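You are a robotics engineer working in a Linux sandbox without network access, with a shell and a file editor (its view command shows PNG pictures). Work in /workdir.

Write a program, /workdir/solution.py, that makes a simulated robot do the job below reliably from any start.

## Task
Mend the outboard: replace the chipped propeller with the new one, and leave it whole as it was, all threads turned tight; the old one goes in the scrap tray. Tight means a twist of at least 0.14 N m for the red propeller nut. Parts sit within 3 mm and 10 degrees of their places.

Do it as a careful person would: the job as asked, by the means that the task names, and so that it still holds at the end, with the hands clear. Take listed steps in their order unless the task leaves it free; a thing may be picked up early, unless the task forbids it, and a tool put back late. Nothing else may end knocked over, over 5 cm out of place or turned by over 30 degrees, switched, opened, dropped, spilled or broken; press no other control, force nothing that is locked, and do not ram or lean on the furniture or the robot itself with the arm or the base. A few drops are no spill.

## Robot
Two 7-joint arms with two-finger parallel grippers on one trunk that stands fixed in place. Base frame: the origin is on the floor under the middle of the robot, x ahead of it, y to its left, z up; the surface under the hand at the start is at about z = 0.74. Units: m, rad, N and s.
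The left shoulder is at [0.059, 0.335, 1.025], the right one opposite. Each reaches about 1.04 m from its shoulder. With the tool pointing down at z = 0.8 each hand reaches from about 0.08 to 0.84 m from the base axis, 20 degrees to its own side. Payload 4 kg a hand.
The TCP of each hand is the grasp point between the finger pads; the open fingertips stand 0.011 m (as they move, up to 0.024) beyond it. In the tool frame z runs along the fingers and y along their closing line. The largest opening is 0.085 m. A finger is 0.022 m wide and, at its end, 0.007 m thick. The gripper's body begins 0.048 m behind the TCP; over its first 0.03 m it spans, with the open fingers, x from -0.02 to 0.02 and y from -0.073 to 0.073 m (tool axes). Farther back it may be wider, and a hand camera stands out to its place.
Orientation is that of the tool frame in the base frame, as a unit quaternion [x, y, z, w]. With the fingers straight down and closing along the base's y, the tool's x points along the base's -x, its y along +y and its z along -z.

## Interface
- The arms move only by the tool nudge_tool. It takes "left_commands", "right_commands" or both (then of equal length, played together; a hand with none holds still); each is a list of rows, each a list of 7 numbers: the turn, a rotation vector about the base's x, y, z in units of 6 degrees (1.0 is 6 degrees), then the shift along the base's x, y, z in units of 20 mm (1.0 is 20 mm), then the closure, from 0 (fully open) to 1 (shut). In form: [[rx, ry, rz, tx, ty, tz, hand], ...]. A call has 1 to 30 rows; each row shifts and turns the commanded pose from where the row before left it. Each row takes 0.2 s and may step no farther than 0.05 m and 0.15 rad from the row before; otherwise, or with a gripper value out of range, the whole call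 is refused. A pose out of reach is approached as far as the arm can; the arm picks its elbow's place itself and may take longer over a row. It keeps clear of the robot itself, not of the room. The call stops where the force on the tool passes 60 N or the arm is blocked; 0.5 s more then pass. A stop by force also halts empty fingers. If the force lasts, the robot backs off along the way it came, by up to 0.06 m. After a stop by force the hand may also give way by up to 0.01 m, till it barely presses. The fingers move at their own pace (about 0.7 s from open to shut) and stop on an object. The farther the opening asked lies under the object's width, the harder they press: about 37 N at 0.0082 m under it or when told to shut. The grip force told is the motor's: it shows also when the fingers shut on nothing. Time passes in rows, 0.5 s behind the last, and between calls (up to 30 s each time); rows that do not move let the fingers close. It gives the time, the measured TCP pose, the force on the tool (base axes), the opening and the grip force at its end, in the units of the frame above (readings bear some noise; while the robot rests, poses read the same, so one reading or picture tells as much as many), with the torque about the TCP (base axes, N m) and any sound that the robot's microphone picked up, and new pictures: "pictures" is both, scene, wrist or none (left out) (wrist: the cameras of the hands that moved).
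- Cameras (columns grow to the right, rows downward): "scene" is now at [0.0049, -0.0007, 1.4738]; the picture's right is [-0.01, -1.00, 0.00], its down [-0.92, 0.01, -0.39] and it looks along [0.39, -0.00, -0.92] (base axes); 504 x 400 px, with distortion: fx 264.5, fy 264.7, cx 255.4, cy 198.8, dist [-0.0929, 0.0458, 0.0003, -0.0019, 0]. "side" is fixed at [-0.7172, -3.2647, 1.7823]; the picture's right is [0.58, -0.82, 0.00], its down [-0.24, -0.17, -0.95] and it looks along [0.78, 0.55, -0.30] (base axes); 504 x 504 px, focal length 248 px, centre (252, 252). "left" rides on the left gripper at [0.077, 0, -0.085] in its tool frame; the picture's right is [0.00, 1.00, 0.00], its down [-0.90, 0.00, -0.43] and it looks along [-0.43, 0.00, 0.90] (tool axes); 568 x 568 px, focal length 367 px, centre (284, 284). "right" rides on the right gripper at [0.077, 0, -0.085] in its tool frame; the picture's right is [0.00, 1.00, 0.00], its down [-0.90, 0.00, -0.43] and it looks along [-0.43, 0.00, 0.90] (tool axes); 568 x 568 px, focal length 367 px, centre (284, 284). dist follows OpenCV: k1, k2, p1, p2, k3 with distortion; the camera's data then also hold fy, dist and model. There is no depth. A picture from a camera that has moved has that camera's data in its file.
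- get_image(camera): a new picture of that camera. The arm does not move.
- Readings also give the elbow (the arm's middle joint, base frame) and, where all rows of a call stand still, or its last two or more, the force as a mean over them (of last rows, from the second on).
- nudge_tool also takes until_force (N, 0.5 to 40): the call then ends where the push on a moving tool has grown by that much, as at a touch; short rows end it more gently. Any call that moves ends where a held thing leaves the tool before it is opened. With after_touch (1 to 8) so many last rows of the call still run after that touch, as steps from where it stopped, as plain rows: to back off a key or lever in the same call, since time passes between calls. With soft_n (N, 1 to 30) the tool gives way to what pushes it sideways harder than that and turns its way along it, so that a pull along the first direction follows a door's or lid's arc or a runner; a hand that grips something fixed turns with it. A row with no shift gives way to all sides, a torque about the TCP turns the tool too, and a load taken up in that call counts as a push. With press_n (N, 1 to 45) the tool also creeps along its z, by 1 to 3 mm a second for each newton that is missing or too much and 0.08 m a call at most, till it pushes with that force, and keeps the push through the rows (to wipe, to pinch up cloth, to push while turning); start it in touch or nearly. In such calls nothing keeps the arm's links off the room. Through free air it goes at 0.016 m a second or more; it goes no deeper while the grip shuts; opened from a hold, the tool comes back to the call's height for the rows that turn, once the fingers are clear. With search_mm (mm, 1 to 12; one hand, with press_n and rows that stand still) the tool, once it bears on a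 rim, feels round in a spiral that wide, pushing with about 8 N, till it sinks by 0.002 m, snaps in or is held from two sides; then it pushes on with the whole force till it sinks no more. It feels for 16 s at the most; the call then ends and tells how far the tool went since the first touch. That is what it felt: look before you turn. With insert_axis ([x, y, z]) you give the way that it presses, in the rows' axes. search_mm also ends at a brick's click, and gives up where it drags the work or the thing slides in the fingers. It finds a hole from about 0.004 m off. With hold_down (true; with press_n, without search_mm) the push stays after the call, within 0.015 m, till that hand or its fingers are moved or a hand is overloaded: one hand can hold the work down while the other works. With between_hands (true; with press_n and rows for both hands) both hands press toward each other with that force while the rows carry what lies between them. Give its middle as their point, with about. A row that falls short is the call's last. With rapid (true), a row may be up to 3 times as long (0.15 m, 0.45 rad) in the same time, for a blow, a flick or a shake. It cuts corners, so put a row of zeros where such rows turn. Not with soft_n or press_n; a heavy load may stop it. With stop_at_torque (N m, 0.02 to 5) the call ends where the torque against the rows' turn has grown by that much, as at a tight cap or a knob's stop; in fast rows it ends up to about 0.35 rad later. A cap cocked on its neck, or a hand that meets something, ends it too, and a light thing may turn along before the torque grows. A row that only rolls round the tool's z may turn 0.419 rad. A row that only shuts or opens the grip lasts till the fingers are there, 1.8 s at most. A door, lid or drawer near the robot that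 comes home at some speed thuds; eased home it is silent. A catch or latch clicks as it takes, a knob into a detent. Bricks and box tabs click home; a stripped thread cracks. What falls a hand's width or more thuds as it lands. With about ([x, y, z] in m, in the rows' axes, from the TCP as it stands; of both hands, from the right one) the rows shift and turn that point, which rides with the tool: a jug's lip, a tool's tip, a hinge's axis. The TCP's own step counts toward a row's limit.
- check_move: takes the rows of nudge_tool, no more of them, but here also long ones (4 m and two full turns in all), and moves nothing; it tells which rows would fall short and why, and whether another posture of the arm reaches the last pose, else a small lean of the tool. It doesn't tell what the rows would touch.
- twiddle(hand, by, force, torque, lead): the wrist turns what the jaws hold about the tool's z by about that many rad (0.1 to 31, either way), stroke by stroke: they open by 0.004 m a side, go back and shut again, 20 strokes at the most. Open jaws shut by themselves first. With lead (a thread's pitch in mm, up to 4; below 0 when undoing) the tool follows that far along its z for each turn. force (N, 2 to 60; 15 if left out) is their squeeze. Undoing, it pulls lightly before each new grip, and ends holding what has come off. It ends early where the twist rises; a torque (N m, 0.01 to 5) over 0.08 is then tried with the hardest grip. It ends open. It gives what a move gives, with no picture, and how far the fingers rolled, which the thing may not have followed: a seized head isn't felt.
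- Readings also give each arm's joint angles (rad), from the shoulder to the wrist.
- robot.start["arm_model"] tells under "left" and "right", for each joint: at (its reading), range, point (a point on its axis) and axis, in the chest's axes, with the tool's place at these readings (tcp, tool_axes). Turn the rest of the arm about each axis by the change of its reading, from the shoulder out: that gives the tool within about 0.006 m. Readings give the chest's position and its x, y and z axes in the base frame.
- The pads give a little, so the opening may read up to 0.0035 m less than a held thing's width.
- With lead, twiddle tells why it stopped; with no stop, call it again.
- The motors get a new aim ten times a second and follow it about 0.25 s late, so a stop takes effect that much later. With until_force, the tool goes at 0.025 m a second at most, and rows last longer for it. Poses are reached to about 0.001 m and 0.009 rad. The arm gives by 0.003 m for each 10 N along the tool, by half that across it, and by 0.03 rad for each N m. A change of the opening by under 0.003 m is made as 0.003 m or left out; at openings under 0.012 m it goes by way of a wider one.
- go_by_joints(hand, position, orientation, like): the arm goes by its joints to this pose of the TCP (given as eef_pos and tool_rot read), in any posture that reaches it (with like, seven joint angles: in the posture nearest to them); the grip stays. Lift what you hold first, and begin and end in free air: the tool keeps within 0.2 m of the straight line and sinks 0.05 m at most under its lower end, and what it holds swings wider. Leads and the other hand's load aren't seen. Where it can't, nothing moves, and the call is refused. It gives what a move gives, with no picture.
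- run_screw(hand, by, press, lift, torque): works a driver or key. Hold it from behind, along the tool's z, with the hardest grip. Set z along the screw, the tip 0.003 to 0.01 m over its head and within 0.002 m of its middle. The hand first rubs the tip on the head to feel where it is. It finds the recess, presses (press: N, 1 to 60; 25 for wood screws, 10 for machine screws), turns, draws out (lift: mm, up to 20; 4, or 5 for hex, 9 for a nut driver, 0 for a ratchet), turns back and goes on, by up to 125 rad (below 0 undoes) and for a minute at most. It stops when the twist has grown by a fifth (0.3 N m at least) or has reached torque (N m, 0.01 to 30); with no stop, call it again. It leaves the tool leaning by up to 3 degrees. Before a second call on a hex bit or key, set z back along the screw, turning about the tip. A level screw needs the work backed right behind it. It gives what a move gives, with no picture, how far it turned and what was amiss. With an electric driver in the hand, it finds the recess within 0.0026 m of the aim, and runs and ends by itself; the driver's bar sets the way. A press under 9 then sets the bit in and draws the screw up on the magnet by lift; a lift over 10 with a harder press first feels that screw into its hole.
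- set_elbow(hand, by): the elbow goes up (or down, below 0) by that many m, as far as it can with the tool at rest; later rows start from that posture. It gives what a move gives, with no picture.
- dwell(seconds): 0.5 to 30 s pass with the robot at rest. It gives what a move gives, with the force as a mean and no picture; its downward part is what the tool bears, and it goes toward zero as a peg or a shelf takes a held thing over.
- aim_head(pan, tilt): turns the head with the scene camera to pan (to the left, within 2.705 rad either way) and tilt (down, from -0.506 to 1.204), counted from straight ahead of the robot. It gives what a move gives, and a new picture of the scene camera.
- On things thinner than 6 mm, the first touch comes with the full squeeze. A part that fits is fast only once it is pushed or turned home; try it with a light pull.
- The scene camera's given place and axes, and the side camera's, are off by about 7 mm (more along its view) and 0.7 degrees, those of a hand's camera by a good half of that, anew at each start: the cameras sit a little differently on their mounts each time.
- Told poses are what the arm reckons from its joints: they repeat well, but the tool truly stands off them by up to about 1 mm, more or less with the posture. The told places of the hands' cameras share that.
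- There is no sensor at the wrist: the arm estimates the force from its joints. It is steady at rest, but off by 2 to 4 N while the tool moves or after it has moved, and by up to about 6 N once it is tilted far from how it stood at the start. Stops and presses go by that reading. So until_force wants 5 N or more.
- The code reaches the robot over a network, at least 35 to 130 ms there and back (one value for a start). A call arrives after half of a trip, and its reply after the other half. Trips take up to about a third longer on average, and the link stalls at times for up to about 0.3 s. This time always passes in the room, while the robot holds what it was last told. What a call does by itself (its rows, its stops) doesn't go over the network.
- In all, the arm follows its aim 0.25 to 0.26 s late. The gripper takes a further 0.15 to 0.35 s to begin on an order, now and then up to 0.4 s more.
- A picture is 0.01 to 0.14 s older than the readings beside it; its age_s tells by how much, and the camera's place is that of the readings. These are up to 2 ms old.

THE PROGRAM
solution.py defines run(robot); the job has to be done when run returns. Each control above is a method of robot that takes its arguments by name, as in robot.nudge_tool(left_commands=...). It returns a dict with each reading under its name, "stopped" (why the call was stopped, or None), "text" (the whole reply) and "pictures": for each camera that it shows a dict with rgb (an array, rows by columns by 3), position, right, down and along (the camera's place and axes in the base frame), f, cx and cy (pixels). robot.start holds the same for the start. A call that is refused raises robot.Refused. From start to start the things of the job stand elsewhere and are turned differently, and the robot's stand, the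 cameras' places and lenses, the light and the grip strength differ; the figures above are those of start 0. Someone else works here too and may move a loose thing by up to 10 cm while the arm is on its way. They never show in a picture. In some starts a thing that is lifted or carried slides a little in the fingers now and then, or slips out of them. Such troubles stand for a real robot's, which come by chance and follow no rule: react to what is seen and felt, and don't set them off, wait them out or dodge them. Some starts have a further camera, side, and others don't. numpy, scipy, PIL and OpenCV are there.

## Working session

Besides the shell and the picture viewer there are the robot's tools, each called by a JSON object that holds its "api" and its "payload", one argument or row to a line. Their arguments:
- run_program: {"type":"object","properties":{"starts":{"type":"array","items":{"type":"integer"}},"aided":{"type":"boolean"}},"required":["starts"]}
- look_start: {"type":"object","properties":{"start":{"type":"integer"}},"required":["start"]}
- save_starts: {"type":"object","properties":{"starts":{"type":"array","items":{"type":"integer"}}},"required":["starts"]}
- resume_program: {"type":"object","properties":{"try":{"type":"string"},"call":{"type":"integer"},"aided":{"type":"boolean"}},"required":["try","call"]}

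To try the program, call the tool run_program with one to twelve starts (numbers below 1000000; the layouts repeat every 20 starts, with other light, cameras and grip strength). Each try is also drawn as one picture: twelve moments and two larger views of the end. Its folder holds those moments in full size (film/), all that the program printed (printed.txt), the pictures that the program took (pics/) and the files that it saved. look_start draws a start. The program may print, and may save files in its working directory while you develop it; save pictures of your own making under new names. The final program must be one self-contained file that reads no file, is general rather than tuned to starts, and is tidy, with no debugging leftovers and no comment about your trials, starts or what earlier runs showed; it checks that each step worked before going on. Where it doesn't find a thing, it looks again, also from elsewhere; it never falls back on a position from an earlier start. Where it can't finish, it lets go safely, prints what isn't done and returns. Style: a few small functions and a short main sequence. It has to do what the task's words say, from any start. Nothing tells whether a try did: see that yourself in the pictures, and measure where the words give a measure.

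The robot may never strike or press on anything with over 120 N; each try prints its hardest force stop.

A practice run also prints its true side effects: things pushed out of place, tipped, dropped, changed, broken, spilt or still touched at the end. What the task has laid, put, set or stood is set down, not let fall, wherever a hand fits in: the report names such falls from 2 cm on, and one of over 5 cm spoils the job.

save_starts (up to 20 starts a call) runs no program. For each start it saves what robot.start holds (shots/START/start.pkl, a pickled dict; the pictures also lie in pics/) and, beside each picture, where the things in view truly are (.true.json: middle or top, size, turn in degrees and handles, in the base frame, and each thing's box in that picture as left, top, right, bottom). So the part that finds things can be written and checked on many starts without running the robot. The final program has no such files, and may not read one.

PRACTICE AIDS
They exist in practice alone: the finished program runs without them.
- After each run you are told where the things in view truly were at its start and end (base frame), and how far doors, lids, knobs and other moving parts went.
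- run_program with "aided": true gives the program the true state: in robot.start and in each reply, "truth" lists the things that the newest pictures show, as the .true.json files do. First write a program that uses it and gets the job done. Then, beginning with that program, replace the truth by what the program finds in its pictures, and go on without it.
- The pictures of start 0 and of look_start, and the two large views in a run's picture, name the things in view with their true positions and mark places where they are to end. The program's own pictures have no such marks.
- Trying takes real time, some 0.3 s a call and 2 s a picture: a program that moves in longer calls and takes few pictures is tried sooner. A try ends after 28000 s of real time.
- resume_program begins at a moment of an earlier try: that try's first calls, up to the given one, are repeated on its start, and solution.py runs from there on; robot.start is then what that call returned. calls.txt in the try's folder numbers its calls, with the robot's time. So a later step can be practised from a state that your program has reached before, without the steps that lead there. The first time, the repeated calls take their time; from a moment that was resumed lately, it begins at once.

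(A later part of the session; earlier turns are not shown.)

View /tmp/m.png

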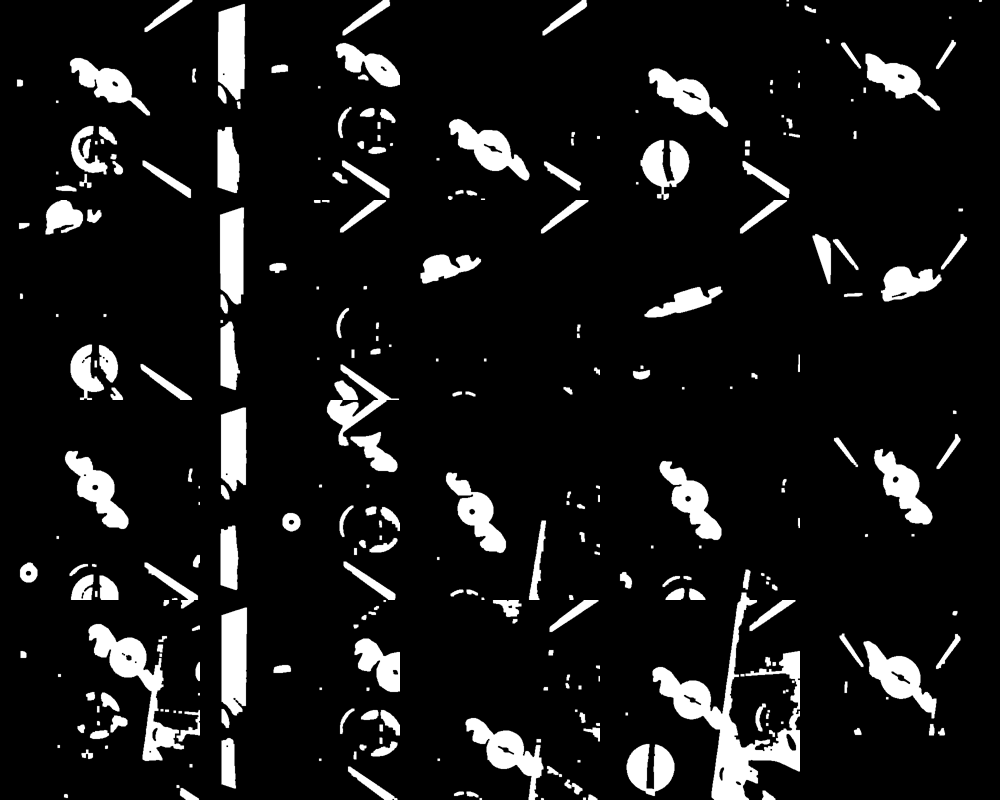

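```bash
cd /workdir/dev; ls; echo; cat a_see.py
```

```text
a_see.py
a_see.v1
b_move.py
b_move.v1
ba.pkl
ba.py
base.py
blade.py
bx.sh
c_job.py
c_job.v1
cal2.py
cord.py
ctx.py
data.py
dev_util.py
duck.py
e1.py
e2.py
e3.py
e4.py
e5.py
e6.py
fit.py
geo.py
headcal.py
mont.py
old
ortho.py
rope.py
shots.py
show.py
statics.py
t1.py
t2.py
t3.py
t4.py
t5.py
t6.py
t7.py
t8.py
tail.py
tune2.py
tune3.py
tune4.py
tune5.py
tune_nut.py
x1.py
x2.py
x3.py
x4.py
x5.py
x6.py
x7.py
x8.py
z_log.py

"""Replace the outboard's chipped propeller.

The right hand strips the shaft, parks the small parts on the bench and scraps the old
propeller; the left hand fits the new one; the right hand builds the stack up again.
A pose is [x, y, z, yaw, pitch, roll] of the middle of a part's underside.
"""
from collections import namedtuple
from contextlib import suppress

import cv2
import numpy as np
from scipy.optimize import least_squares
from scipy.spatial.transform import Rotation as Rot

BENCH = 0.74
TRAY_FLOOR = BENCH + 0.003
SHAFT_TIP = BENCH + 0.154
CARRY = SHAFT_TIP + 0.015       # height of a carried part's underside
CORD_END = 1.41                 # a pull cord hangs down to here, beside the left arm
PITCH_MM = 1.5
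LEAN = 0.7                      # a hand that leans so lets the shoulder pull a tight propeller off
TIGHT = 0.25                    # N m on the nut
GOOD = 0.42                     # a match from here on is the thing itself
SWIVELS = (0, 0, -0.8, 0.8, 0, -1.5, 1.5, 0)    # the hand's extra yaw, try after try
QUARTER = np.pi / 2
UP = np.array([0.0, 0.0, 1.0])


class Trouble(Exception):
    """A step did not work."""


# ---------------------------------------------------------------- the parts

ALL, NEAR, SIDES = (-2, 2), (0.3, 2), (-0.7, 0.2)


def loop(points, shown=ALL):
    """An edge as rows of point, tangent, and the range of cosines toward the camera in which it shows."""
    tangents = np.roll(points, -1, 0) - np.roll(points, 1, 0)
    tangents /= np.linalg.norm(tangents, axis=1)[:, None]
    return np.c_[points, tangents, np.tile(shown, (len(points), 1))]


def ring(radius, z, shown=ALL, lobes=0.0, n=48):
    a = np.linspace(0, 2 * np.pi, n, endpoint=False)
    r = radius - lobes * np.cos(6 * a)
    return loop(np.c_[r * np.cos(a), r * np.sin(a), np.full(n, z)], shown)


def outline(corners, shown=ALL, between=3):
    corners = np.array(corners) / 1000
    at = np.arange(len(corners) * between) / between
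    return loop(np.transpose([np.interp(at, range(len(corners)), c, period=len(corners)) for c in corners.T]), shown)


def rectangle(x, y, z, shown=ALL):
    return outline([(x, y, z), (-x, y, z), (-x, -y, z), (x, -y, z)], shown, between=16)


BLADE = outline([(43, -18.6, 4), (57.5, -25, 4), (63, -27, 4.6), (79, -28, 7), (90, -21.3, 11.6), (92, -10.3, 14.6),
                 (84.3, 3.6, 18.4), (77, 11.4, 21), (65, 17.7, 23), (50, 18, 25.4), (44, 16.7, 26.6)])[1:-3]

# seat: height of the underside on the shaft; hold: height of the TCP over the underside.
Part = namedtuple("Part", "name width height seat hold tint good rims")
NUT = Part("nut", 0.0316, 0.019, BENCH + 0.144, 0.027, (0.95, 0.1), GOOD, np.vstack([
    ring(0.0126, 0.018, ALL, 0.001), ring(0.016, 0.013, SIDES, 0.0015), ring(0.0158, 0.0015, NEAR, 0.0015)]))
ANODE = Part("anode", 0.0372, 0.014, BENCH + 0.130, 0.025, (0.0, 0.0), 0.38, np.vstack([
    ring(0.0173, 0.014), ring(0.0186, 0.0124), ring(0.0186, 0.0014, NEAR), ring(0.0065, 0.014, n=24)]))
WASHER = Part("washer", 0.0292, 0.008, BENCH + 0.122, 0.025, (0.28, 0.72), 0.38, np.vstack([
    ring(0.0146, 0.0072, (-2, 0.3)), ring(0.0146, 0.0008, (0, 2)), ring(0.0056, 0.0078, (0, 2))]))
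NEW = Part("new propeller", 0.0512, 0.034, BENCH + 0.088, 0.039, (0.0, 0.0), 0.35, np.vstack([
    ring(0.0235, 0.034), ring(0.0255, 0.032), ring(0.036, 0.002, (-0.4, 2)), ring(0.0053, 0.034, n=24),
    BLADE, BLADE * [-1, -1, 1, -1, -1, 1, 1, 1]]))
OLD = NEW._replace(name="chipped propeller", hold=0.041, tint=(0.04, 0.06), good=0.25)
TRAY = np.vstack([rectangle(124, 74, 30), rectangle(122, 72, 0, NEAR)])


# ---------------------------------------------------------------- cameras

def corrected(pic, fix):
    """The picture with its camera shifted and turned by the error of its mount."""
    axes = np.array([pic["right"], pic["down"], pic["along"]]).T
    right, down, along = (axes @ Rot.from_rotvec(fix[3:]).as_matrix()).T
    return dict(pic, position=pic["position"] + axes @ fix[:3], right=right, down=down, along=along)


def project(pic, points):
    d = np.asarray(points) - pic["position"]
    depth = np.maximum(d @ pic["along"], 1e-3)
    x, y = d @ pic["right"] / depth, d @ pic["down"] / depth
    if "dist" in pic:
        k1, k2, p1, p2, k3 = pic["dist"]
        r = x * x + y * y
        gain = 1 + k1 * r + k2 * r ** 2 + k3 * r ** 3
        x, y = (x * gain + 2 * p1 * x * y + p2 * (r + 2 * x * x),
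                y * gain + 2 * p2 * x * y + p1 * (r + 2 * y * y))
    return np.stack([pic["f"] * x + pic["cx"], pic.get("fy", pic["f"]) * y + pic["cy"]], -1)


def on_plane(pic, pixel, z):
    lens = np.array([[pic["f"], 0, pic["cx"]], [0, pic.get("fy", pic["f"]), pic["cy"]], [0, 0, 1]])
    dist = np.array(pic.get("dist", np.zeros(5)), float)
    x, y = cv2.undistortPoints(np.array([[pixel]], float), lens, dist)[0, 0]
    ray = x * pic["right"] + y * pic["down"] + pic["along"]
    return pic["position"] + ray * (z - pic["position"][2]) / ray[2]


def sample(image, pixels):
    return cv2.remap(image, pixels.astype(np.float32), None, cv2.INTER_LINEAR)


def calibrate(sightings, z, sideways, lengthways):
    """From (picture, point) sightings of one point at height z, which are good to these shares
    of their range: the mount's error, the point's x and y, and the worst miss in such shares."""
    def misses(v):
        rows = [v[:6] / [0.004, 0.004, 0.008, 0.008, 0.008, 0.008]]
        for pic, seen in sightings:
            true, point = corrected(pic, v[:6]), np.r_[v[6:], z]
            rows += [(project(true, point) - project(pic, seen)) / pic["f"] / sideways,
                     [np.log(np.linalg.norm(point - true["position"]) / np.linalg.norm(seen - pic["position"])) / lengthways]]
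        return np.concatenate(rows)
    best = least_squares(misses, np.r_[np.zeros(6), sightings[0][1][:2]], x_scale=0.01, loss="soft_l1", f_scale=2)
    print('   cal', (best.x[:6] * 1000).round(1), best.x[6:].round(4), best.fun[6:].round(1))  #DEV
    return best.x[:6], best.x[6:], np.abs(best.fun[6:]).max()


# ---------------------------------------------------------------- finding things

def edges(pic, blur):
    """The structure tensor of the picture's colour edges."""
    light = cv2.GaussianBlur(np.log(pic["rgb"].astype(np.float32) + 25), (0, 0), blur)
    gy, gx = np.gradient(light * blur, axis=(0, 1))
    return np.dstack([(gx * gx).sum(2), (gx * gy).sum(2), (gy * gy).sum(2)])


def placed(rims, poses):
    turn = Rot.from_euler("ZYX", poses[:, 3:]).as_matrix().transpose(0, 2, 1)
    return rims[:, :3] @ turn + poses[:, None, :3], rims[:, 3:6] @ turn


def match(pic, tensor, rims, poses):
    """For each pose, from 0 to 1, how well the rims lie on edges of the picture."""
    points, tangents = placed(rims, poses)
    pixels = project(pic, points)
    run = project(pic, points + 0.0005 * tangents) - pixels
    tx, ty = np.moveaxis(run / (np.linalg.norm(run, axis=-1, keepdims=True) + 1e-9), -1, 0)
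    xx, xy, yy = np.moveaxis(sample(tensor, pixels), -1, 0)
    across = np.clip(xx * ty * ty - 2 * xy * tx * ty + yy * tx * tx, 0, None)
    strength = np.clip(np.sqrt(across) - np.sqrt(np.clip(xx + yy - across, 0, None)), 0, None)
    out, view = (points - poses[:, None, :3])[..., :2], (pic["position"] - points)[..., :2]
    facing = (out * view).sum(-1) / (np.linalg.norm(out, axis=-1) * np.linalg.norm(view, axis=-1) + 1e-9)
    weight = np.clip(4 * np.minimum(facing - rims[:, 6], rims[:, 7] - facing), 0, 1)
    return (weight * strength / (strength + 0.08)).sum(1) / weight.sum(1)


def refine(pic, rims, pose, spread):
    """The pose near the given one that matches best, and its match."""
    rng = np.random.default_rng(0)
    cov = np.diag(np.square(spread))
    for blur in (2.0, 1.3, 0.9):
        tensor = edges(pic, blur)
        for _ in range(6):
            poses = rng.multivariate_normal(pose, cov, 400, check_valid="ignore")
            scores = match(pic, tensor, rims, poses)
            best = poses[np.argsort(scores)[-40:]]
            pose, cov = best.mean(0), 0.25 * cov + np.cov(best.T)
    return pose, scores.max()


def search(pic, rims, near, reach, step=0.002, lean=0.0):
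    """The best pose, and its match, with x, y, z and yaw within their reach of this one."""
    offsets = [np.arange(-r, r + 1e-6, s) for r, s in zip([*reach, 0, 0], [step, step, step, 0.1, 1, 1])]
    poses = near + np.stack(np.meshgrid(*offsets), -1).reshape(-1, 6)
    tensor, hub = edges(pic, 2.0), rims[np.hypot(rims[:, 0], rims[:, 1]) < 0.04]
    chunks = np.array_split(poses, len(poses) // 2000 + 1)
    scores = np.concatenate([match(pic, tensor, hub if len(hub) else rims, chunk) for chunk in chunks])
    spread, found = [*np.minimum(reach[:3], step), 0.03, lean, lean], []
    for _ in range(3):
        pose = poses[scores.argmax()]
        scores[np.linalg.norm(poses[:, :3] - pose[:3], axis=1) < 2.5 * step] = 0
        turned = pose + np.outer(np.arange(-QUARTER, QUARTER, 0.04), [0, 0, 0, 1, 0, 0])
        found.append(refine(pic, rims, turned[match(pic, tensor, rims, turned).argmax()], spread))
    return max(found, key=lambda fit: fit[1])


def tint(pic, rims, pose):
    """Log red over green and green over blue, somewhat inside the outer rims."""
    radius = np.hypot(rims[:, 0], rims[:, 1])
    inside = rims[radius >= np.quantile(radius, 0.75), :6] * [0.7, 0.7, 1, 1, 1, 1]
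    light = np.log(sample(pic["rgb"].astype(np.float32), project(pic, placed(inside, pose[None])[0]))[0] + 8)
    return np.median(-np.diff(light), axis=0)


def red_spots(pic, z):
    """The middles of the red patches that have about the nut's size, were they at this height."""
    r, g, b = cv2.GaussianBlur(pic["rgb"].astype(np.float32), (0, 0), 0.7).transpose(2, 0, 1)
    red = ((r > 1.7 * g + 4) & (g - b < 0.25 * (r - b))).astype(np.uint8)
    red = cv2.morphologyEx(red, cv2.MORPH_OPEN, np.ones((3, 3)))
    spots = []
    for contour in cv2.findContours(red, cv2.RETR_EXTERNAL, cv2.CHAIN_APPROX_NONE)[0]:
        m = cv2.moments(cv2.convexHull(contour))
        if m["m00"] > 20:
            spot = on_plane(pic, (m["m10"] / m["m00"], m["m01"] / m["m00"]), z)
            ray = spot - pic["position"]
            depth = ray @ pic["along"]
            size = (2 * np.sqrt(m["m00"] / np.pi) + 1) / pic["f"] * np.sqrt(abs(depth) ** 3 / np.linalg.norm(ray))
            if depth > 0 and 0.026 < size < 0.045:
                spots.append(spot)
    return spots


def cord_line(pic):
    """The upright plane through the camera and the tan cord as (normal, offset), if it shows."""
    bearings = np.arctan2(pic["along"][1], pic["along"][0]) + np.radians(np.arange(-46, 46, 0.1))
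    b, rise = np.meshgrid(bearings, np.radians(np.arange(36)))
    rays = np.stack([np.cos(b), np.sin(b), np.tan(rise)], -1)
    rgb = sample(pic["rgb"].astype(np.float32), project(pic, pic["position"] + rays))
    warm = np.median(rgb[..., 0] - rgb[..., 2], axis=0)
    ridge = warm[25:-25] - np.maximum(warm[:-50], warm[50:])
    k = np.argmax(ridge)
    if ridge[k] < 12:
        return None
    weights = np.clip((warm[k:k + 51] - warm[k + 25]) / ridge[k] + 0.7, 0, 0.4)
    bearing = np.average(bearings[k:k + 51], weights=weights)
    normal = np.array([-np.sin(bearing), np.cos(bearing)])
    return np.r_[normal, normal @ pic["position"][:2]]


def survey(robot):
    """With the head camera: its mount's error, the nut on the outboard, and the cord (or None)."""
    def views(*aims):
        return [robot.aim_head(pan=pan, tilt=tilt)["pictures"]["scene"] for pan, tilt in aims]
    z = NUT.seat + NUT.height / 2
    pics = [robot.start["pictures"]["scene"]] + views((-0.75, 1.0), (0.0, 0.5), (0.75, 1.0))
    spots = [(pic, spot) for pic in pics for spot in red_spots(pic, z) if abs(spot[1]) < 0.4 and 0.25 < spot[0] < 0.85]
    groups = [[(pic, spot) for pic, spot in spots if np.linalg.norm(spot - other) < 0.045] for _, other in spots]
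    groups = [group for group in groups if len(group) > 1]
    if not groups:
        raise Trouble("the red nut is nowhere to be seen")
    nearest = min(groups, key=lambda group: np.mean([spot[0] for _, spot in group]) - 0.01 * len(group))
    fix, nut, _ = calibrate(nearest, z, 0.0012, np.inf)
    lines = [cord_line(corrected(pic, fix)) for pic in views((1.5, 0.0), (1.1, 0.0), (0.7, 0.0), (0.3, 0.0))]
    lines = np.array([line for line in lines if line is not None])
    cord = np.linalg.lstsq(lines[:, :2], lines[:, 2], rcond=None)[0] if len(lines) > 1 else None
    robot.aim_head(pan=0.0, tilt=1.0)
    print('   nut', nut, 'cord', None if cord is None else (cord - nut).round(3))  #DEV
    return fix, nut, cord
```

```bash
cd /workdir/dev; cat b_move.py; echo ------------; cat c_job.py; echo -----------; cat z_log.py
```

```text
# ---------------------------------------------------------------- moving

def upright(yaw):
    """Fingers straight down; at yaw 0 they close along y."""
    return Rot.from_euler("z", yaw) * Rot.from_quat([0, 1, 0, 0])


def wrapped(angle, period):
    return (angle + period / 2) % period - period / 2


class Hand:
    """One arm with its camera. Its wrist turns freely toward yaws of the sign of `side`."""

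    def __init__(self, robot, name):
        self.robot, self.name = robot, name
        self.side = 1 if name == "left" else -1
        self.state = robot.start
        self.opening = 0.085
        self.hold = self.lean = 0.0
        self.fix = np.zeros(6)
        self.shaft = None
        self.under_cord = False

    def read(self, key):
        return np.array(self.state[f"{self.name}_{key}"])

    @property
    def pos(self):
        return self.read("eef_pos")

    @property
    def rot(self):
        return Rot.from_quat(self.read("tool_rot"))

    @property
    def yaw(self):
        x, about = self.rot.apply([-1, 0, 0]), self.side * (2.5 - self.read("joint angles")[6])
        return about + wrapped(np.arctan2(x[1], x[0]) - about, 2 * np.pi)

    def look(self):
        reply = self.robot.get_image(camera=self.name)
        self.reply = reply  #DEV
        return corrected(reply["pictures"][self.name], self.fix)

    def play(self, turn, shift, shares, **options):
        """Turn and shift the tool, each row making its share of the way. Tells why it stopped."""
        closure = float(np.clip(1 - self.opening / 0.085, 0, 1))
        whole = np.r_[np.divide(turn, np.radians(6)), np.divide(shift, 0.02)]
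        rows = [[*(share * whole).tolist(), closure] for share in shares]
        for k in range(0, len(rows), 30):
            self.state = self.robot.nudge_tool(**{f"{self.name}_commands": rows[k:k + 30]}, **options)
            if "left the tool" in (self.state["stopped"] or ""):
                raise Trouble("it has slipped from the fingers")
            if self.state["stopped"]:
                return self.state["stopped"]
        return None

    def set_elbow(self, by):
        self.state = self.robot.set_elbow(hand=self.name, by=float(by))

    def glide(self, turn, shift, step):
        elbow = self.read("elbow")[2] + 0.1 * max(turn[2], 0) + 0.6 * max(shift[2], 0)
        if self.under_cord and elbow > CORD_END - 0.1:
            self.set_elbow(CORD_END - 0.13 - elbow)
        n = int(1.3 * max(np.linalg.norm(shift) / step, np.linalg.norm(turn) / 0.14)) + 1
        pace = np.minimum(1.0, 1.4 * np.sin(np.pi * (np.arange(n) + 0.5) / n))
        return self.play(turn, shift, [*(pace / pace.sum()), 0])

    def go(self, pos, yaw=None, within=0.004, step=0.035):
        """Move in free air, and correct what is left over until the TCP is within so much."""
        yaw = self.yaw if yaw is None else yaw
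        goal = upright(yaw) * Rot.from_euler("y", self.lean)
        pieces = int(abs(yaw - self.yaw) / 0.6) + 1 if self.under_cord else 1
        for to_go in range(pieces, -4, -1):
            spin = (yaw - self.yaw) * UP
            turn = spin + (Rot.from_rotvec(-spin) * goal * self.rot.inv()).as_rotvec()
            stopped = self.glide(turn / max(to_go, 1), (pos - self.pos) / max(to_go, 1), step)
            miss = max(np.linalg.norm(pos - self.pos), 0.06 * (goal * self.rot.inv()).magnitude())
            if stopped or miss < within:
                break
        if miss > 0.01:
            raise Trouble(f"the {self.name} hand did not get to {np.round(pos, 3)}: {stopped}")

    def feel(self, shift, force=6):
        """Shift the tool slowly; true if something is met on the way."""
        n = min(30, int(np.linalg.norm(shift) / 0.002) + 1)
        return bool(self.play(np.zeros(3), shift, [1 / n] * n, until_force=force))

    def feel_to(self, z, force=6):
        return self.feel((z - self.pos[2]) * UP, force)

    def rise(self, z, step=0.02):
        if z > self.pos[2] + 0.002:
            self.go(np.r_[self.pos[:2], z], step=step)

    def hover(self, xy, z, yaw):
        """Bring the empty hand up, then open and upright over this place."""
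        self.rise(z)
        self.lean, self.opening = 0.0, 0.085
        self.go(np.r_[xy, z], yaw)

    def grip(self, opening):
        self.opening = opening
        self.play(np.zeros(3), np.zeros(3), [0])

    def twiddle(self, by, torque):
        self.state = self.robot.twiddle(hand=self.name, by=by, force=30, lead=float(np.sign(by)) * PITCH_MM, torque=torque)
        self.opening = 0 if self.read("gripper_force") > 5 else float(self.read("grip_width"))
        return self.state["stopped"] or ""

    def holds(self, part):
        return self.opening == 0 and abs(self.read("grip_width") - part.width) < 0.003

    def rest(self):
        self.hover([0.42, self.shaft[1] + self.side * 0.35], 0.99, self.side * 0.5)


def posture(start, tcp, yaw, elbow, near):
    """The left arm's joint angles that put the upright tool and the elbow at these places."""
    model = start["arm_model"]["left"]

    def misses(q):
        turn, shift, joints = np.eye(3), np.array(start["chest position"]), []
        for angle, at, point, axis in zip(q, model["at"], model["point"], model["axis"]):
            joints.append(turn @ point + shift)
            turn = turn @ Rot.from_rotvec((angle - at) * np.array(axis)).as_matrix()
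            shift = joints[-1] - turn @ point
        axes = turn @ np.transpose(model["tool_axes"]) - upright(yaw).as_matrix()
        return np.r_[turn @ model["tcp"] + shift - tcp, 0.3 * axes.ravel(), 0.05 * (joints[3] - elbow), 0.001 * (q - near)]
    low, high = [-1.7, 0.03, -3, 0.1, -3, -2, -3], [1.7, 2.1, 3, 2.5, 3, 2, 3]
    return least_squares(misses, np.clip(near, low, high), bounds=(low, high)).x


def duck(left, cord):
    """Swing the left elbow away from the cord, stretch the arm and pass it under the cord's end."""
    start = left.robot.start
    shoulder, elbow, wrist = (np.array(start["arm_model"]["left"]["point"]) + start["chest position"])[[1, 3, 5]]
    upper, fore, hand = np.linalg.norm(elbow - shoulder), np.linalg.norm(wrist - elbow), wrist - left.pos

    def elbow_circle(wrist):
        span = np.linalg.norm(wrist - shoulder)
        along = (wrist - shoulder) / span
        outward = np.cross(UP, along) / np.linalg.norm(along[:2])
        reach = (upper ** 2 - fore ** 2 + span ** 2) / (2 * span)
        return shoulder + reach * along, np.sqrt(upper ** 2 - reach ** 2) * np.array([np.cross(along, outward), outward])
    centre, (top, outward) = elbow_circle(wrist)
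    swing = np.arctan2((elbow - centre) @ outward, (elbow - centre) @ top)
    away = 1 if cord is None else -np.sign((cord - elbow[:2]) @ outward[:2])
    stretched = [shoulder[0] + 0.61, shoulder[1] - 0.08, CORD_END - 0.04]
    keys = [[*wrist, swing], [*wrist[:2], min(wrist[2], CORD_END - 0.05), 0.7 * away],
            [*stretched, 0.9 * away], [*stretched, 1.1], [0.45, 0.36, CORD_END - 0.11, 1.2]]
    vias = np.concatenate([np.linspace(a, b, n + 1)[1:] for a, b, n in zip(keys, keys[1:], (4, 2, 2, 1))])
    for k, (*wrist, swing) in enumerate(vias):
        centre, axes = elbow_circle(np.array(wrist))
        tcp, yaw = wrist - hand, min(0.3 * (k + 1), 0.9)
        q = posture(start, tcp, yaw, centre + [np.cos(swing), np.sin(swing)] @ axes, left.read("joint angles"))
        left.state = left.robot.go_by_joints(hand="left", position=tcp.tolist(),
                                             orientation=upright(yaw).as_quat().tolist(), like=q.tolist())
        print('   want', q.round(2), 'got', left.read('joint angles'), left.read('elbow'))  #DEV
        if left.state["stopped"]:
            raise Trouble(f"the left arm did not get past the cord: {left.state['stopped']}")
    left.under_cord = True

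------------


# ---------------------------------------------------------------- looking

def note(hand, what, part, pic, pose, score):  #DEV
    T = [t for t in hand.reply.get('truth', []) if 'centre' in t and t['name'].endswith(part.name)]  #DEV
    up = Rot.from_euler("ZYX", pose[3:]).apply(UP)  #DEV
    err = T and (((pose[:3] + up * part.height / 2 - T[0]['centre']) * 1000).round(1).tolist(), 'yaw', T[0]['yaw'], 'tilt', T[0]['tilt'])  #DEV
    print('  ', what, part.name, round(score, 2), 'tcp', (hand.rot.inv().apply(pose[:3] - hand.pos) * 1000).round(1), 'z', round(pose[2], 4), 'yaw', np.degrees(pose[3]).round(), 'tilt', np.degrees(np.hypot(*pose[4:])).round(1), 'tint', tint(pic, part.rims, pose).round(2), 'err', err)  #DEV


def sight_shaft(hand, guess):
    """Look at the nut from several sides, which tells the camera's error and where the shaft is."""
    sightings = []
    for back, z, turn in ((0.03, 0.98, 0), (0.03, 0.98, 1), (0, 0.92, 1), (0, 0.92, 0.5), (0, 0.92, 0)):
        hand.go(np.array([guess[0] - back, guess[1], z]), hand.side * turn * QUARTER)
        pic = hand.look()
        pose, score = search(pic, NUT.rims, np.r_[guess, NUT.seat, 0, 0, 0], (0.02, 0.02, 0.02, 0))
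        note(hand, 'sight', NUT, pic, pose, score)  #DEV
        if score > GOOD:
            sightings.append((pic, pose[:3] + NUT.height / 2 * UP))
    if len(sightings) < 4:
        raise Trouble(f"the {hand.name} camera does not show the nut on the shaft")
    hand.fix, hand.shaft, _ = calibrate(sightings, NUT.seat + NUT.height / 2, 0.003, 0.01)


def sighted(hand, part, near, reach, lean=0.0, snap=0.0045, what='look'):
    """The part's pose in a new picture, or None. It gets the expected height if it is that near to it."""
    pic = hand.look()
    pose, score = search(pic, part.rims, near, reach, lean=lean)
    note(hand, what, part, pic, pose, score)  #DEV
    if score < part.good or np.linalg.norm(tint(pic, part.rims, pose) - part.tint) > 0.25:
        return None
    if abs(pose[2] - near[2]) < snap:
        ray = pose[:3] + part.height / 2 * UP - pic["position"]
        pose[:3] = *(pose[:2] + ray[:2] * (near[2] - pose[2]) / ray[2]), near[2]
    return pose


def on_shaft(hand, part):
    """The part's pose if it is on the shaft."""
    for yaw in (0, hand.side * 0.8):
        hand.hover(hand.shaft, 0.94, yaw)
        pose = sighted(hand, part, np.r_[hand.shaft, part.seat, 0, 0, 0], (0, 0, SHAFT_TIP - part.seat + 0.002, 0), what='shaft')
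        if pose is not None:
            return pose
    return None


def locate(hand, part, near):
    """Look for the part on the shaft if it was last near it, then on the bench from one place after another."""
    pose = on_shaft(hand, part) if np.linalg.norm(near - hand.shaft) < 0.04 else None
    places = [hand.shaft + [x, hand.side * y] for x in (-0.12, 0.05) for y in (-0.1, 0.05, 0.2, 0.35)]
    for x, y in sorted([near, *places], key=lambda place: np.linalg.norm(place - near)):
        if pose is None:
            hand.hover([min(x, hand.shaft[0] + 0.05), y], 0.95, 0)
            pose = sighted(hand, part, np.array([x, y, BENCH, 0, 0, 0]), (0.14, 0.14, 0, 0), what='bench')
    if pose is None:
        raise Trouble("it is nowhere to be seen")
    return pose


def in_hand(hand, part):
    """The pose of the part between the fingers."""
    expected = np.r_[hand.pos - hand.hold * UP, hand.yaw, 0, 0]
    pose = sighted(hand, part, expected, (0.008, 0.008, 0.006, 0), lean=0.05, snap=0, what='held')
    if pose is None:
        raise Trouble("it does not show between the fingers")
    hand.hold = hand.pos[2] - pose[2]
    return pose


def find_tray(robot, head, near):
    for pan, tilt in ((-0.4, 1.0), (0.0, 1.0), (-0.7, 0.8)):
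        pic = corrected(robot.aim_head(pan=pan, tilt=tilt)["pictures"]["scene"], head)
        pose, score = search(pic, TRAY, np.r_[near, BENCH, QUARTER, 0, 0], (0.15, 0.15, 0, 0.6), step=0.005)
        print('   tray', round(score, 2), pose.round(3))  #DEV
        if score > 0.36:
            return pose
    raise Trouble("the scrap tray is nowhere to be seen")


# ---------------------------------------------------------------- handling

def grip_yaw(hand, part, pose, swivel=0):
    """The fingers close across a propeller's blades, else with the camera away from the outboard."""
    if part is OLD or part is NEW:
        return wrapped(pose[3] - hand.side * 1.2, np.pi) + hand.side * 1.2
    dx, dy = hand.shaft - pose[:2]
    yaw = 0 if np.hypot(dx, dy) < 0.02 else np.round(np.arctan2(dy, dx) / QUARTER) * QUARTER + swivel
    if part is NUT:
        yaw += wrapped(pose[3] - yaw, np.pi / 3)
    return wrapped(yaw - hand.side * 2.3, 2 * np.pi) + hand.side * 2.3


def grasp(hand, part, pose, swivel):
    """Come down on the part, look once more and grip it."""
    hand.opening = part.width + 0.018
    yaw = grip_yaw(hand, part, pose, swivel)
    hand.go(np.r_[pose[:2], hand.pos[2]], yaw)
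    if hand.feel_to(pose[2] + part.hold + 0.035, force=10):
        raise Trouble("something is in the hand's way")
    pose = sighted(hand, part, pose, (0.008, 0.008, 0.006, 0), what='near')
    if pose is None:
        raise Trouble("it is no longer there")
    tcp = pose[:3] + part.hold * UP
    if part is OLD and pose[2] > part.seat - 0.01:
        hand.lean = LEAN
        tcp += upright(yaw).apply([-0.007, 0, 0])
        hand.go(tcp + 0.04 * UP, yaw)
        hand.set_elbow(-0.13 * (hand.read("joint angles")[2] + 1.15))
        print('   elbow', hand.read('joint angles'))  #DEV
    hand.go(tcp + 0.03 * UP, yaw, within=0.0008)
    if hand.feel_to(tcp[2]):
        raise Trouble("something is in the fingers' way")
    hand.grip(0)
    hand.hold = hand.pos[2] - pose[2]
    if not hand.holds(part):
        raise Trouble("it is not in the fingers")


def unscrew(hand):
    for _ in range(8):
        hand.twiddle(-25, 0.6)
        if hand.holds(NUT):
            return
    raise Trouble("it does not come off its thread")


def take(hand, part, pose, swivel):
    """Grip the part, free it and lift it to the height for carrying."""
    grasp(hand, part, pose, swivel)
    if pose[2] > part.seat - 0.01:
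        if part is NUT:
            unscrew(hand)
        if hand.feel_to(SHAFT_TIP + hand.hold, force=40 if part is OLD or part is NEW else 12):
            raise Trouble("it does not come off the shaft")
    hand.rise(CARRY + hand.hold)


def carry(hand, xy, yaw):
    """Bring what the hand holds over this place, keeping in front of the leaflet."""
    if hand.pos[0] > hand.shaft[0] + 0.03:
        hand.go(np.r_[hand.shaft[0], hand.pos[1:]])
    hand.go(np.r_[xy, CARRY + hand.hold], yaw)


def set_down(hand):
    """Lower what the hand holds till it stands, and let go."""
    hand.go(np.r_[hand.pos[:2], BENCH + hand.hold + 0.045])
    hand.feel_to(BENCH + hand.hold - 0.012)
    hand.grip(hand.read("grip_width") + 0.02)


def stands(hand, part, z):
    """The pose of the part that was just set down at this height."""
    hand.hover(hand.pos[:2], z + 0.12, hand.yaw)
    pose = sighted(hand, part, np.r_[hand.pos[:2], z, 0, 0, 0], (0.02, 0.02, 0, 0), what='down')
    if pose is None:
        raise Trouble("it does not stand where it was set down")
    return pose


def park(hand, part, place):
    carry(hand, place, 0)
    in_hand(hand, part)  #DEV
    set_down(hand)
    stands(hand, part, BENCH)


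def scrap(hand, part, head):
    tray = np.r_[hand.shaft + [0, -0.26]]
    for _ in range(2):
        tray = find_tray(hand.robot, head, tray[:2])
        carry(hand, tray[:2], tray[3] - np.pi)
    set_down(hand)
    pose = stands(hand, part, TRAY_FLOOR)
    hand.rest()
    if np.linalg.norm(find_tray(hand.robot, head, tray[:2])[:2] - pose[:2]) > 0.03:
        raise Trouble("it is not in the tray")


def tighten(hand):
    for _ in range(8):
        tight = "torque" in hand.twiddle(25, TIGHT)
        pose = sighted(hand, NUT, np.r_[hand.shaft, NUT.seat, 0, 0, 0], (0, 0, 0.012, 0), snap=0.002, what='screw')
        if pose is None or tight:
            break
    if pose is None or not tight or pose[2] != NUT.seat:
        raise Trouble("it does not get tight on its seat")


def fit(hand, part, pin):
    """Thread the part on the shaft and bring it down to its seat."""
    carry(hand, hand.shaft, pin if part is NEW else 0)
    pose = in_hand(hand, part)
    if np.hypot(*pose[4:]) > 0.1 or hand.hold > part.hold + 0.005 or np.linalg.norm(pose[:2] - hand.pos[:2]) > (0.003 if part is NUT else 0.005):
        raise Trouble("it sits askew in the fingers")
    yaw = hand.yaw + (wrapped(pin - pose[3], np.pi) if part is NEW else 0)
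    hand.go(hand.pos + np.r_[hand.shaft, SHAFT_TIP + 0.004] - pose[:3], yaw, within=0.0007)
    hand.feel_to(part.seat + hand.hold - 0.005, force=8)
    print('   underside', round(hand.pos[2] - hand.hold, 4))  #DEV
    if part is NUT:
        return tighten(hand)
    if hand.pos[2] - hand.hold > SHAFT_TIP - 0.007:
        hand.play(np.zeros(3), np.zeros(3), [0] * 3, press_n=10, search_mm=5)
        print('   searched', round(hand.pos[2] - hand.hold, 4))  #DEV
    if hand.pos[2] - hand.hold > SHAFT_TIP - 0.007:
        raise Trouble("it does not go on the shaft")
    if part is NEW: hand.play(np.zeros(3), -0.03 * UP, [0.1] * 10 + [0, 0]); print('   PUSH', hand.read('wrist_force'))  #DEV
    if hand.pos[2] - hand.hold > part.seat + 0.002:
        hand.feel_to(part.seat + hand.hold - 0.02, force=36 if part is NEW else 12)
        print('   pushed', round(hand.pos[2] - hand.hold, 4))  #DEV
    hand.grip(part.width + 0.02)
    pose = on_shaft(hand, part)
    if pose is None or pose[2] != part.seat:
        raise Trouble("it is not on its seat")


def let_go(hand, spare):
    """Open the fingers; what they hold aloft is first set down at the spare place."""
    with suppress(Trouble):
        if hand.opening == 0 and hand.read("grip_width") > 0.005 and hand.pos[2] - hand.hold > SHAFT_TIP - 0.007:
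            hand.rise(CARRY + hand.hold)
            carry(hand, spare[:2], spare[2])
            set_down(hand)
    hand.grip(min(0.085, hand.read("grip_width") + 0.02))


def move(hand, part, near, spare, put, where):
    """Take the part and put it in its place; if that goes amiss, look for it and begin again."""
    for swivel in SWIVELS:
        try:
            take(hand, part, locate(hand, part, near), swivel)
            return put(hand, part, where)
        except (Trouble, hand.robot.Refused) as trouble:
            print(f"The {part.name}: {trouble}.")
            let_go(hand, spare)
            near = hand.pos[:2]
            if 'nowhere' in str(trouble): break  #DEV
    raise Trouble(f"could not {put.__name__} the {part.name}")


def run(robot):
    left, right = Hand(robot, "left"), Hand(robot, "right")
    head, nut, cord = survey(robot)
    right.go(np.array([0.42, nut[1] - 0.35, 1.08]), -0.5)
    duck(left, cord)
    sight_shaft(left, nut)
    left.rest()
    sight_shaft(right, nut)
    parked = [(part, np.r_[right.shaft + [-0.11, y], 0]) for part, y in ((NUT, -0.07), (ANODE, 0.0), (WASHER, 0.07))]
    for part, place in parked:
        move(right, part, right.shaft, place, park, place[:2])
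    pin = locate(right, OLD, right.shaft)[3] % np.pi
    move(right, OLD, right.shaft, np.r_[right.shaft + [0, -0.26], -QUARTER], scrap, head)
    new = locate(left, NEW, left.shaft + [0.02, 0.24])
    move(left, NEW, new[:2], np.r_[new[:2], grip_yaw(left, NEW, new)], fit, pin)
    left.rest()
    for part, place in reversed(parked):
        move(right, part, place[:2], place, fit, pin)
    right.rest()
    print('DONE')  #DEV
-----------

import sys as _sys, json as _json
class _Log:
    def __init__(s, robot):
        s._r = robot; s.start = robot.start; s.Refused = robot.Refused; s.n = 0
    def __getattr__(s, name):
        f = getattr(s._r, name)
        def call(**kw):
            r = f(**kw); s.n += 1
            h = kw.get('hand') or kw.get('camera') or ('left' if 'left_commands' in kw else 'right')
            if h == 'scene' or name == 'aim_head': print(f'#{s.n}', name, kw); return r
            o = {k: v for k, v in kw.items() if k not in ('left_commands', 'right_commands', 'hand', 'like', 'position', 'orientation', 'camera')}
            if name == 'get_image':
                T = [(t['name'].split()[-2][:4] + t['name'].split()[-1][:3], t['centre'], t['yaw'], t['tilt']) for t in r.get('truth', []) if 'centre' in t and 'leaflet' not in t['name'] and any(w in t['name'] for w in ('prop', 'anode', 'washer', 'tray'))]
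                print(f'#{s.n} look {h[0]}', r['pictures'][h]['position'].tolist(), 'TRUTH', _json.dumps(T))
            else:
                e = (Rot.from_quat(r[h + '_tool_rot']) * Rot.from_quat([0, 1, 0, 0]).inv()).as_euler('ZYX', degrees=True).round(1)
                x = [l for l in r['text'].split('\n') if ':' not in l[:34] and 'joints allow' not in l or l.startswith(('sound', 'heard', 'hardest', 'fingers', 'strokes', 'search'))]
                print(f'#{s.n} t{r["clock"]:.0f}', name[:7], h[0], o or '', r[h + '_eef_pos'], e, 'F', r[h + '_wrist_force'], 'w', r[h + '_grip_width'], r[h + '_gripper_force'], 'E', r[h + '_elbow'][2], ('STOP ' + r['stopped'][:110]) if r['stopped'] else '', [l[:150] for l in x if l != r['stopped']] or '')
            return r
        return call
_run = run
def run(robot):
    out = _sys.stdout
    np.set_printoptions(suppress=True, linewidth=200)
    with open('log.txt', 'w') as f:
        _sys.stdout = f
        try:
            _run(_Log(robot))
        except Exception:
            import traceback; traceback.print_exc(file=f)
        finally:
            _sys.stdout = out
    L = open('log.txt').read().split('\n')
    print('\n'.join(l[:160] for l in L if l and (l[0] not in '# ' or l.startswith('  File')))[-700:])
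```

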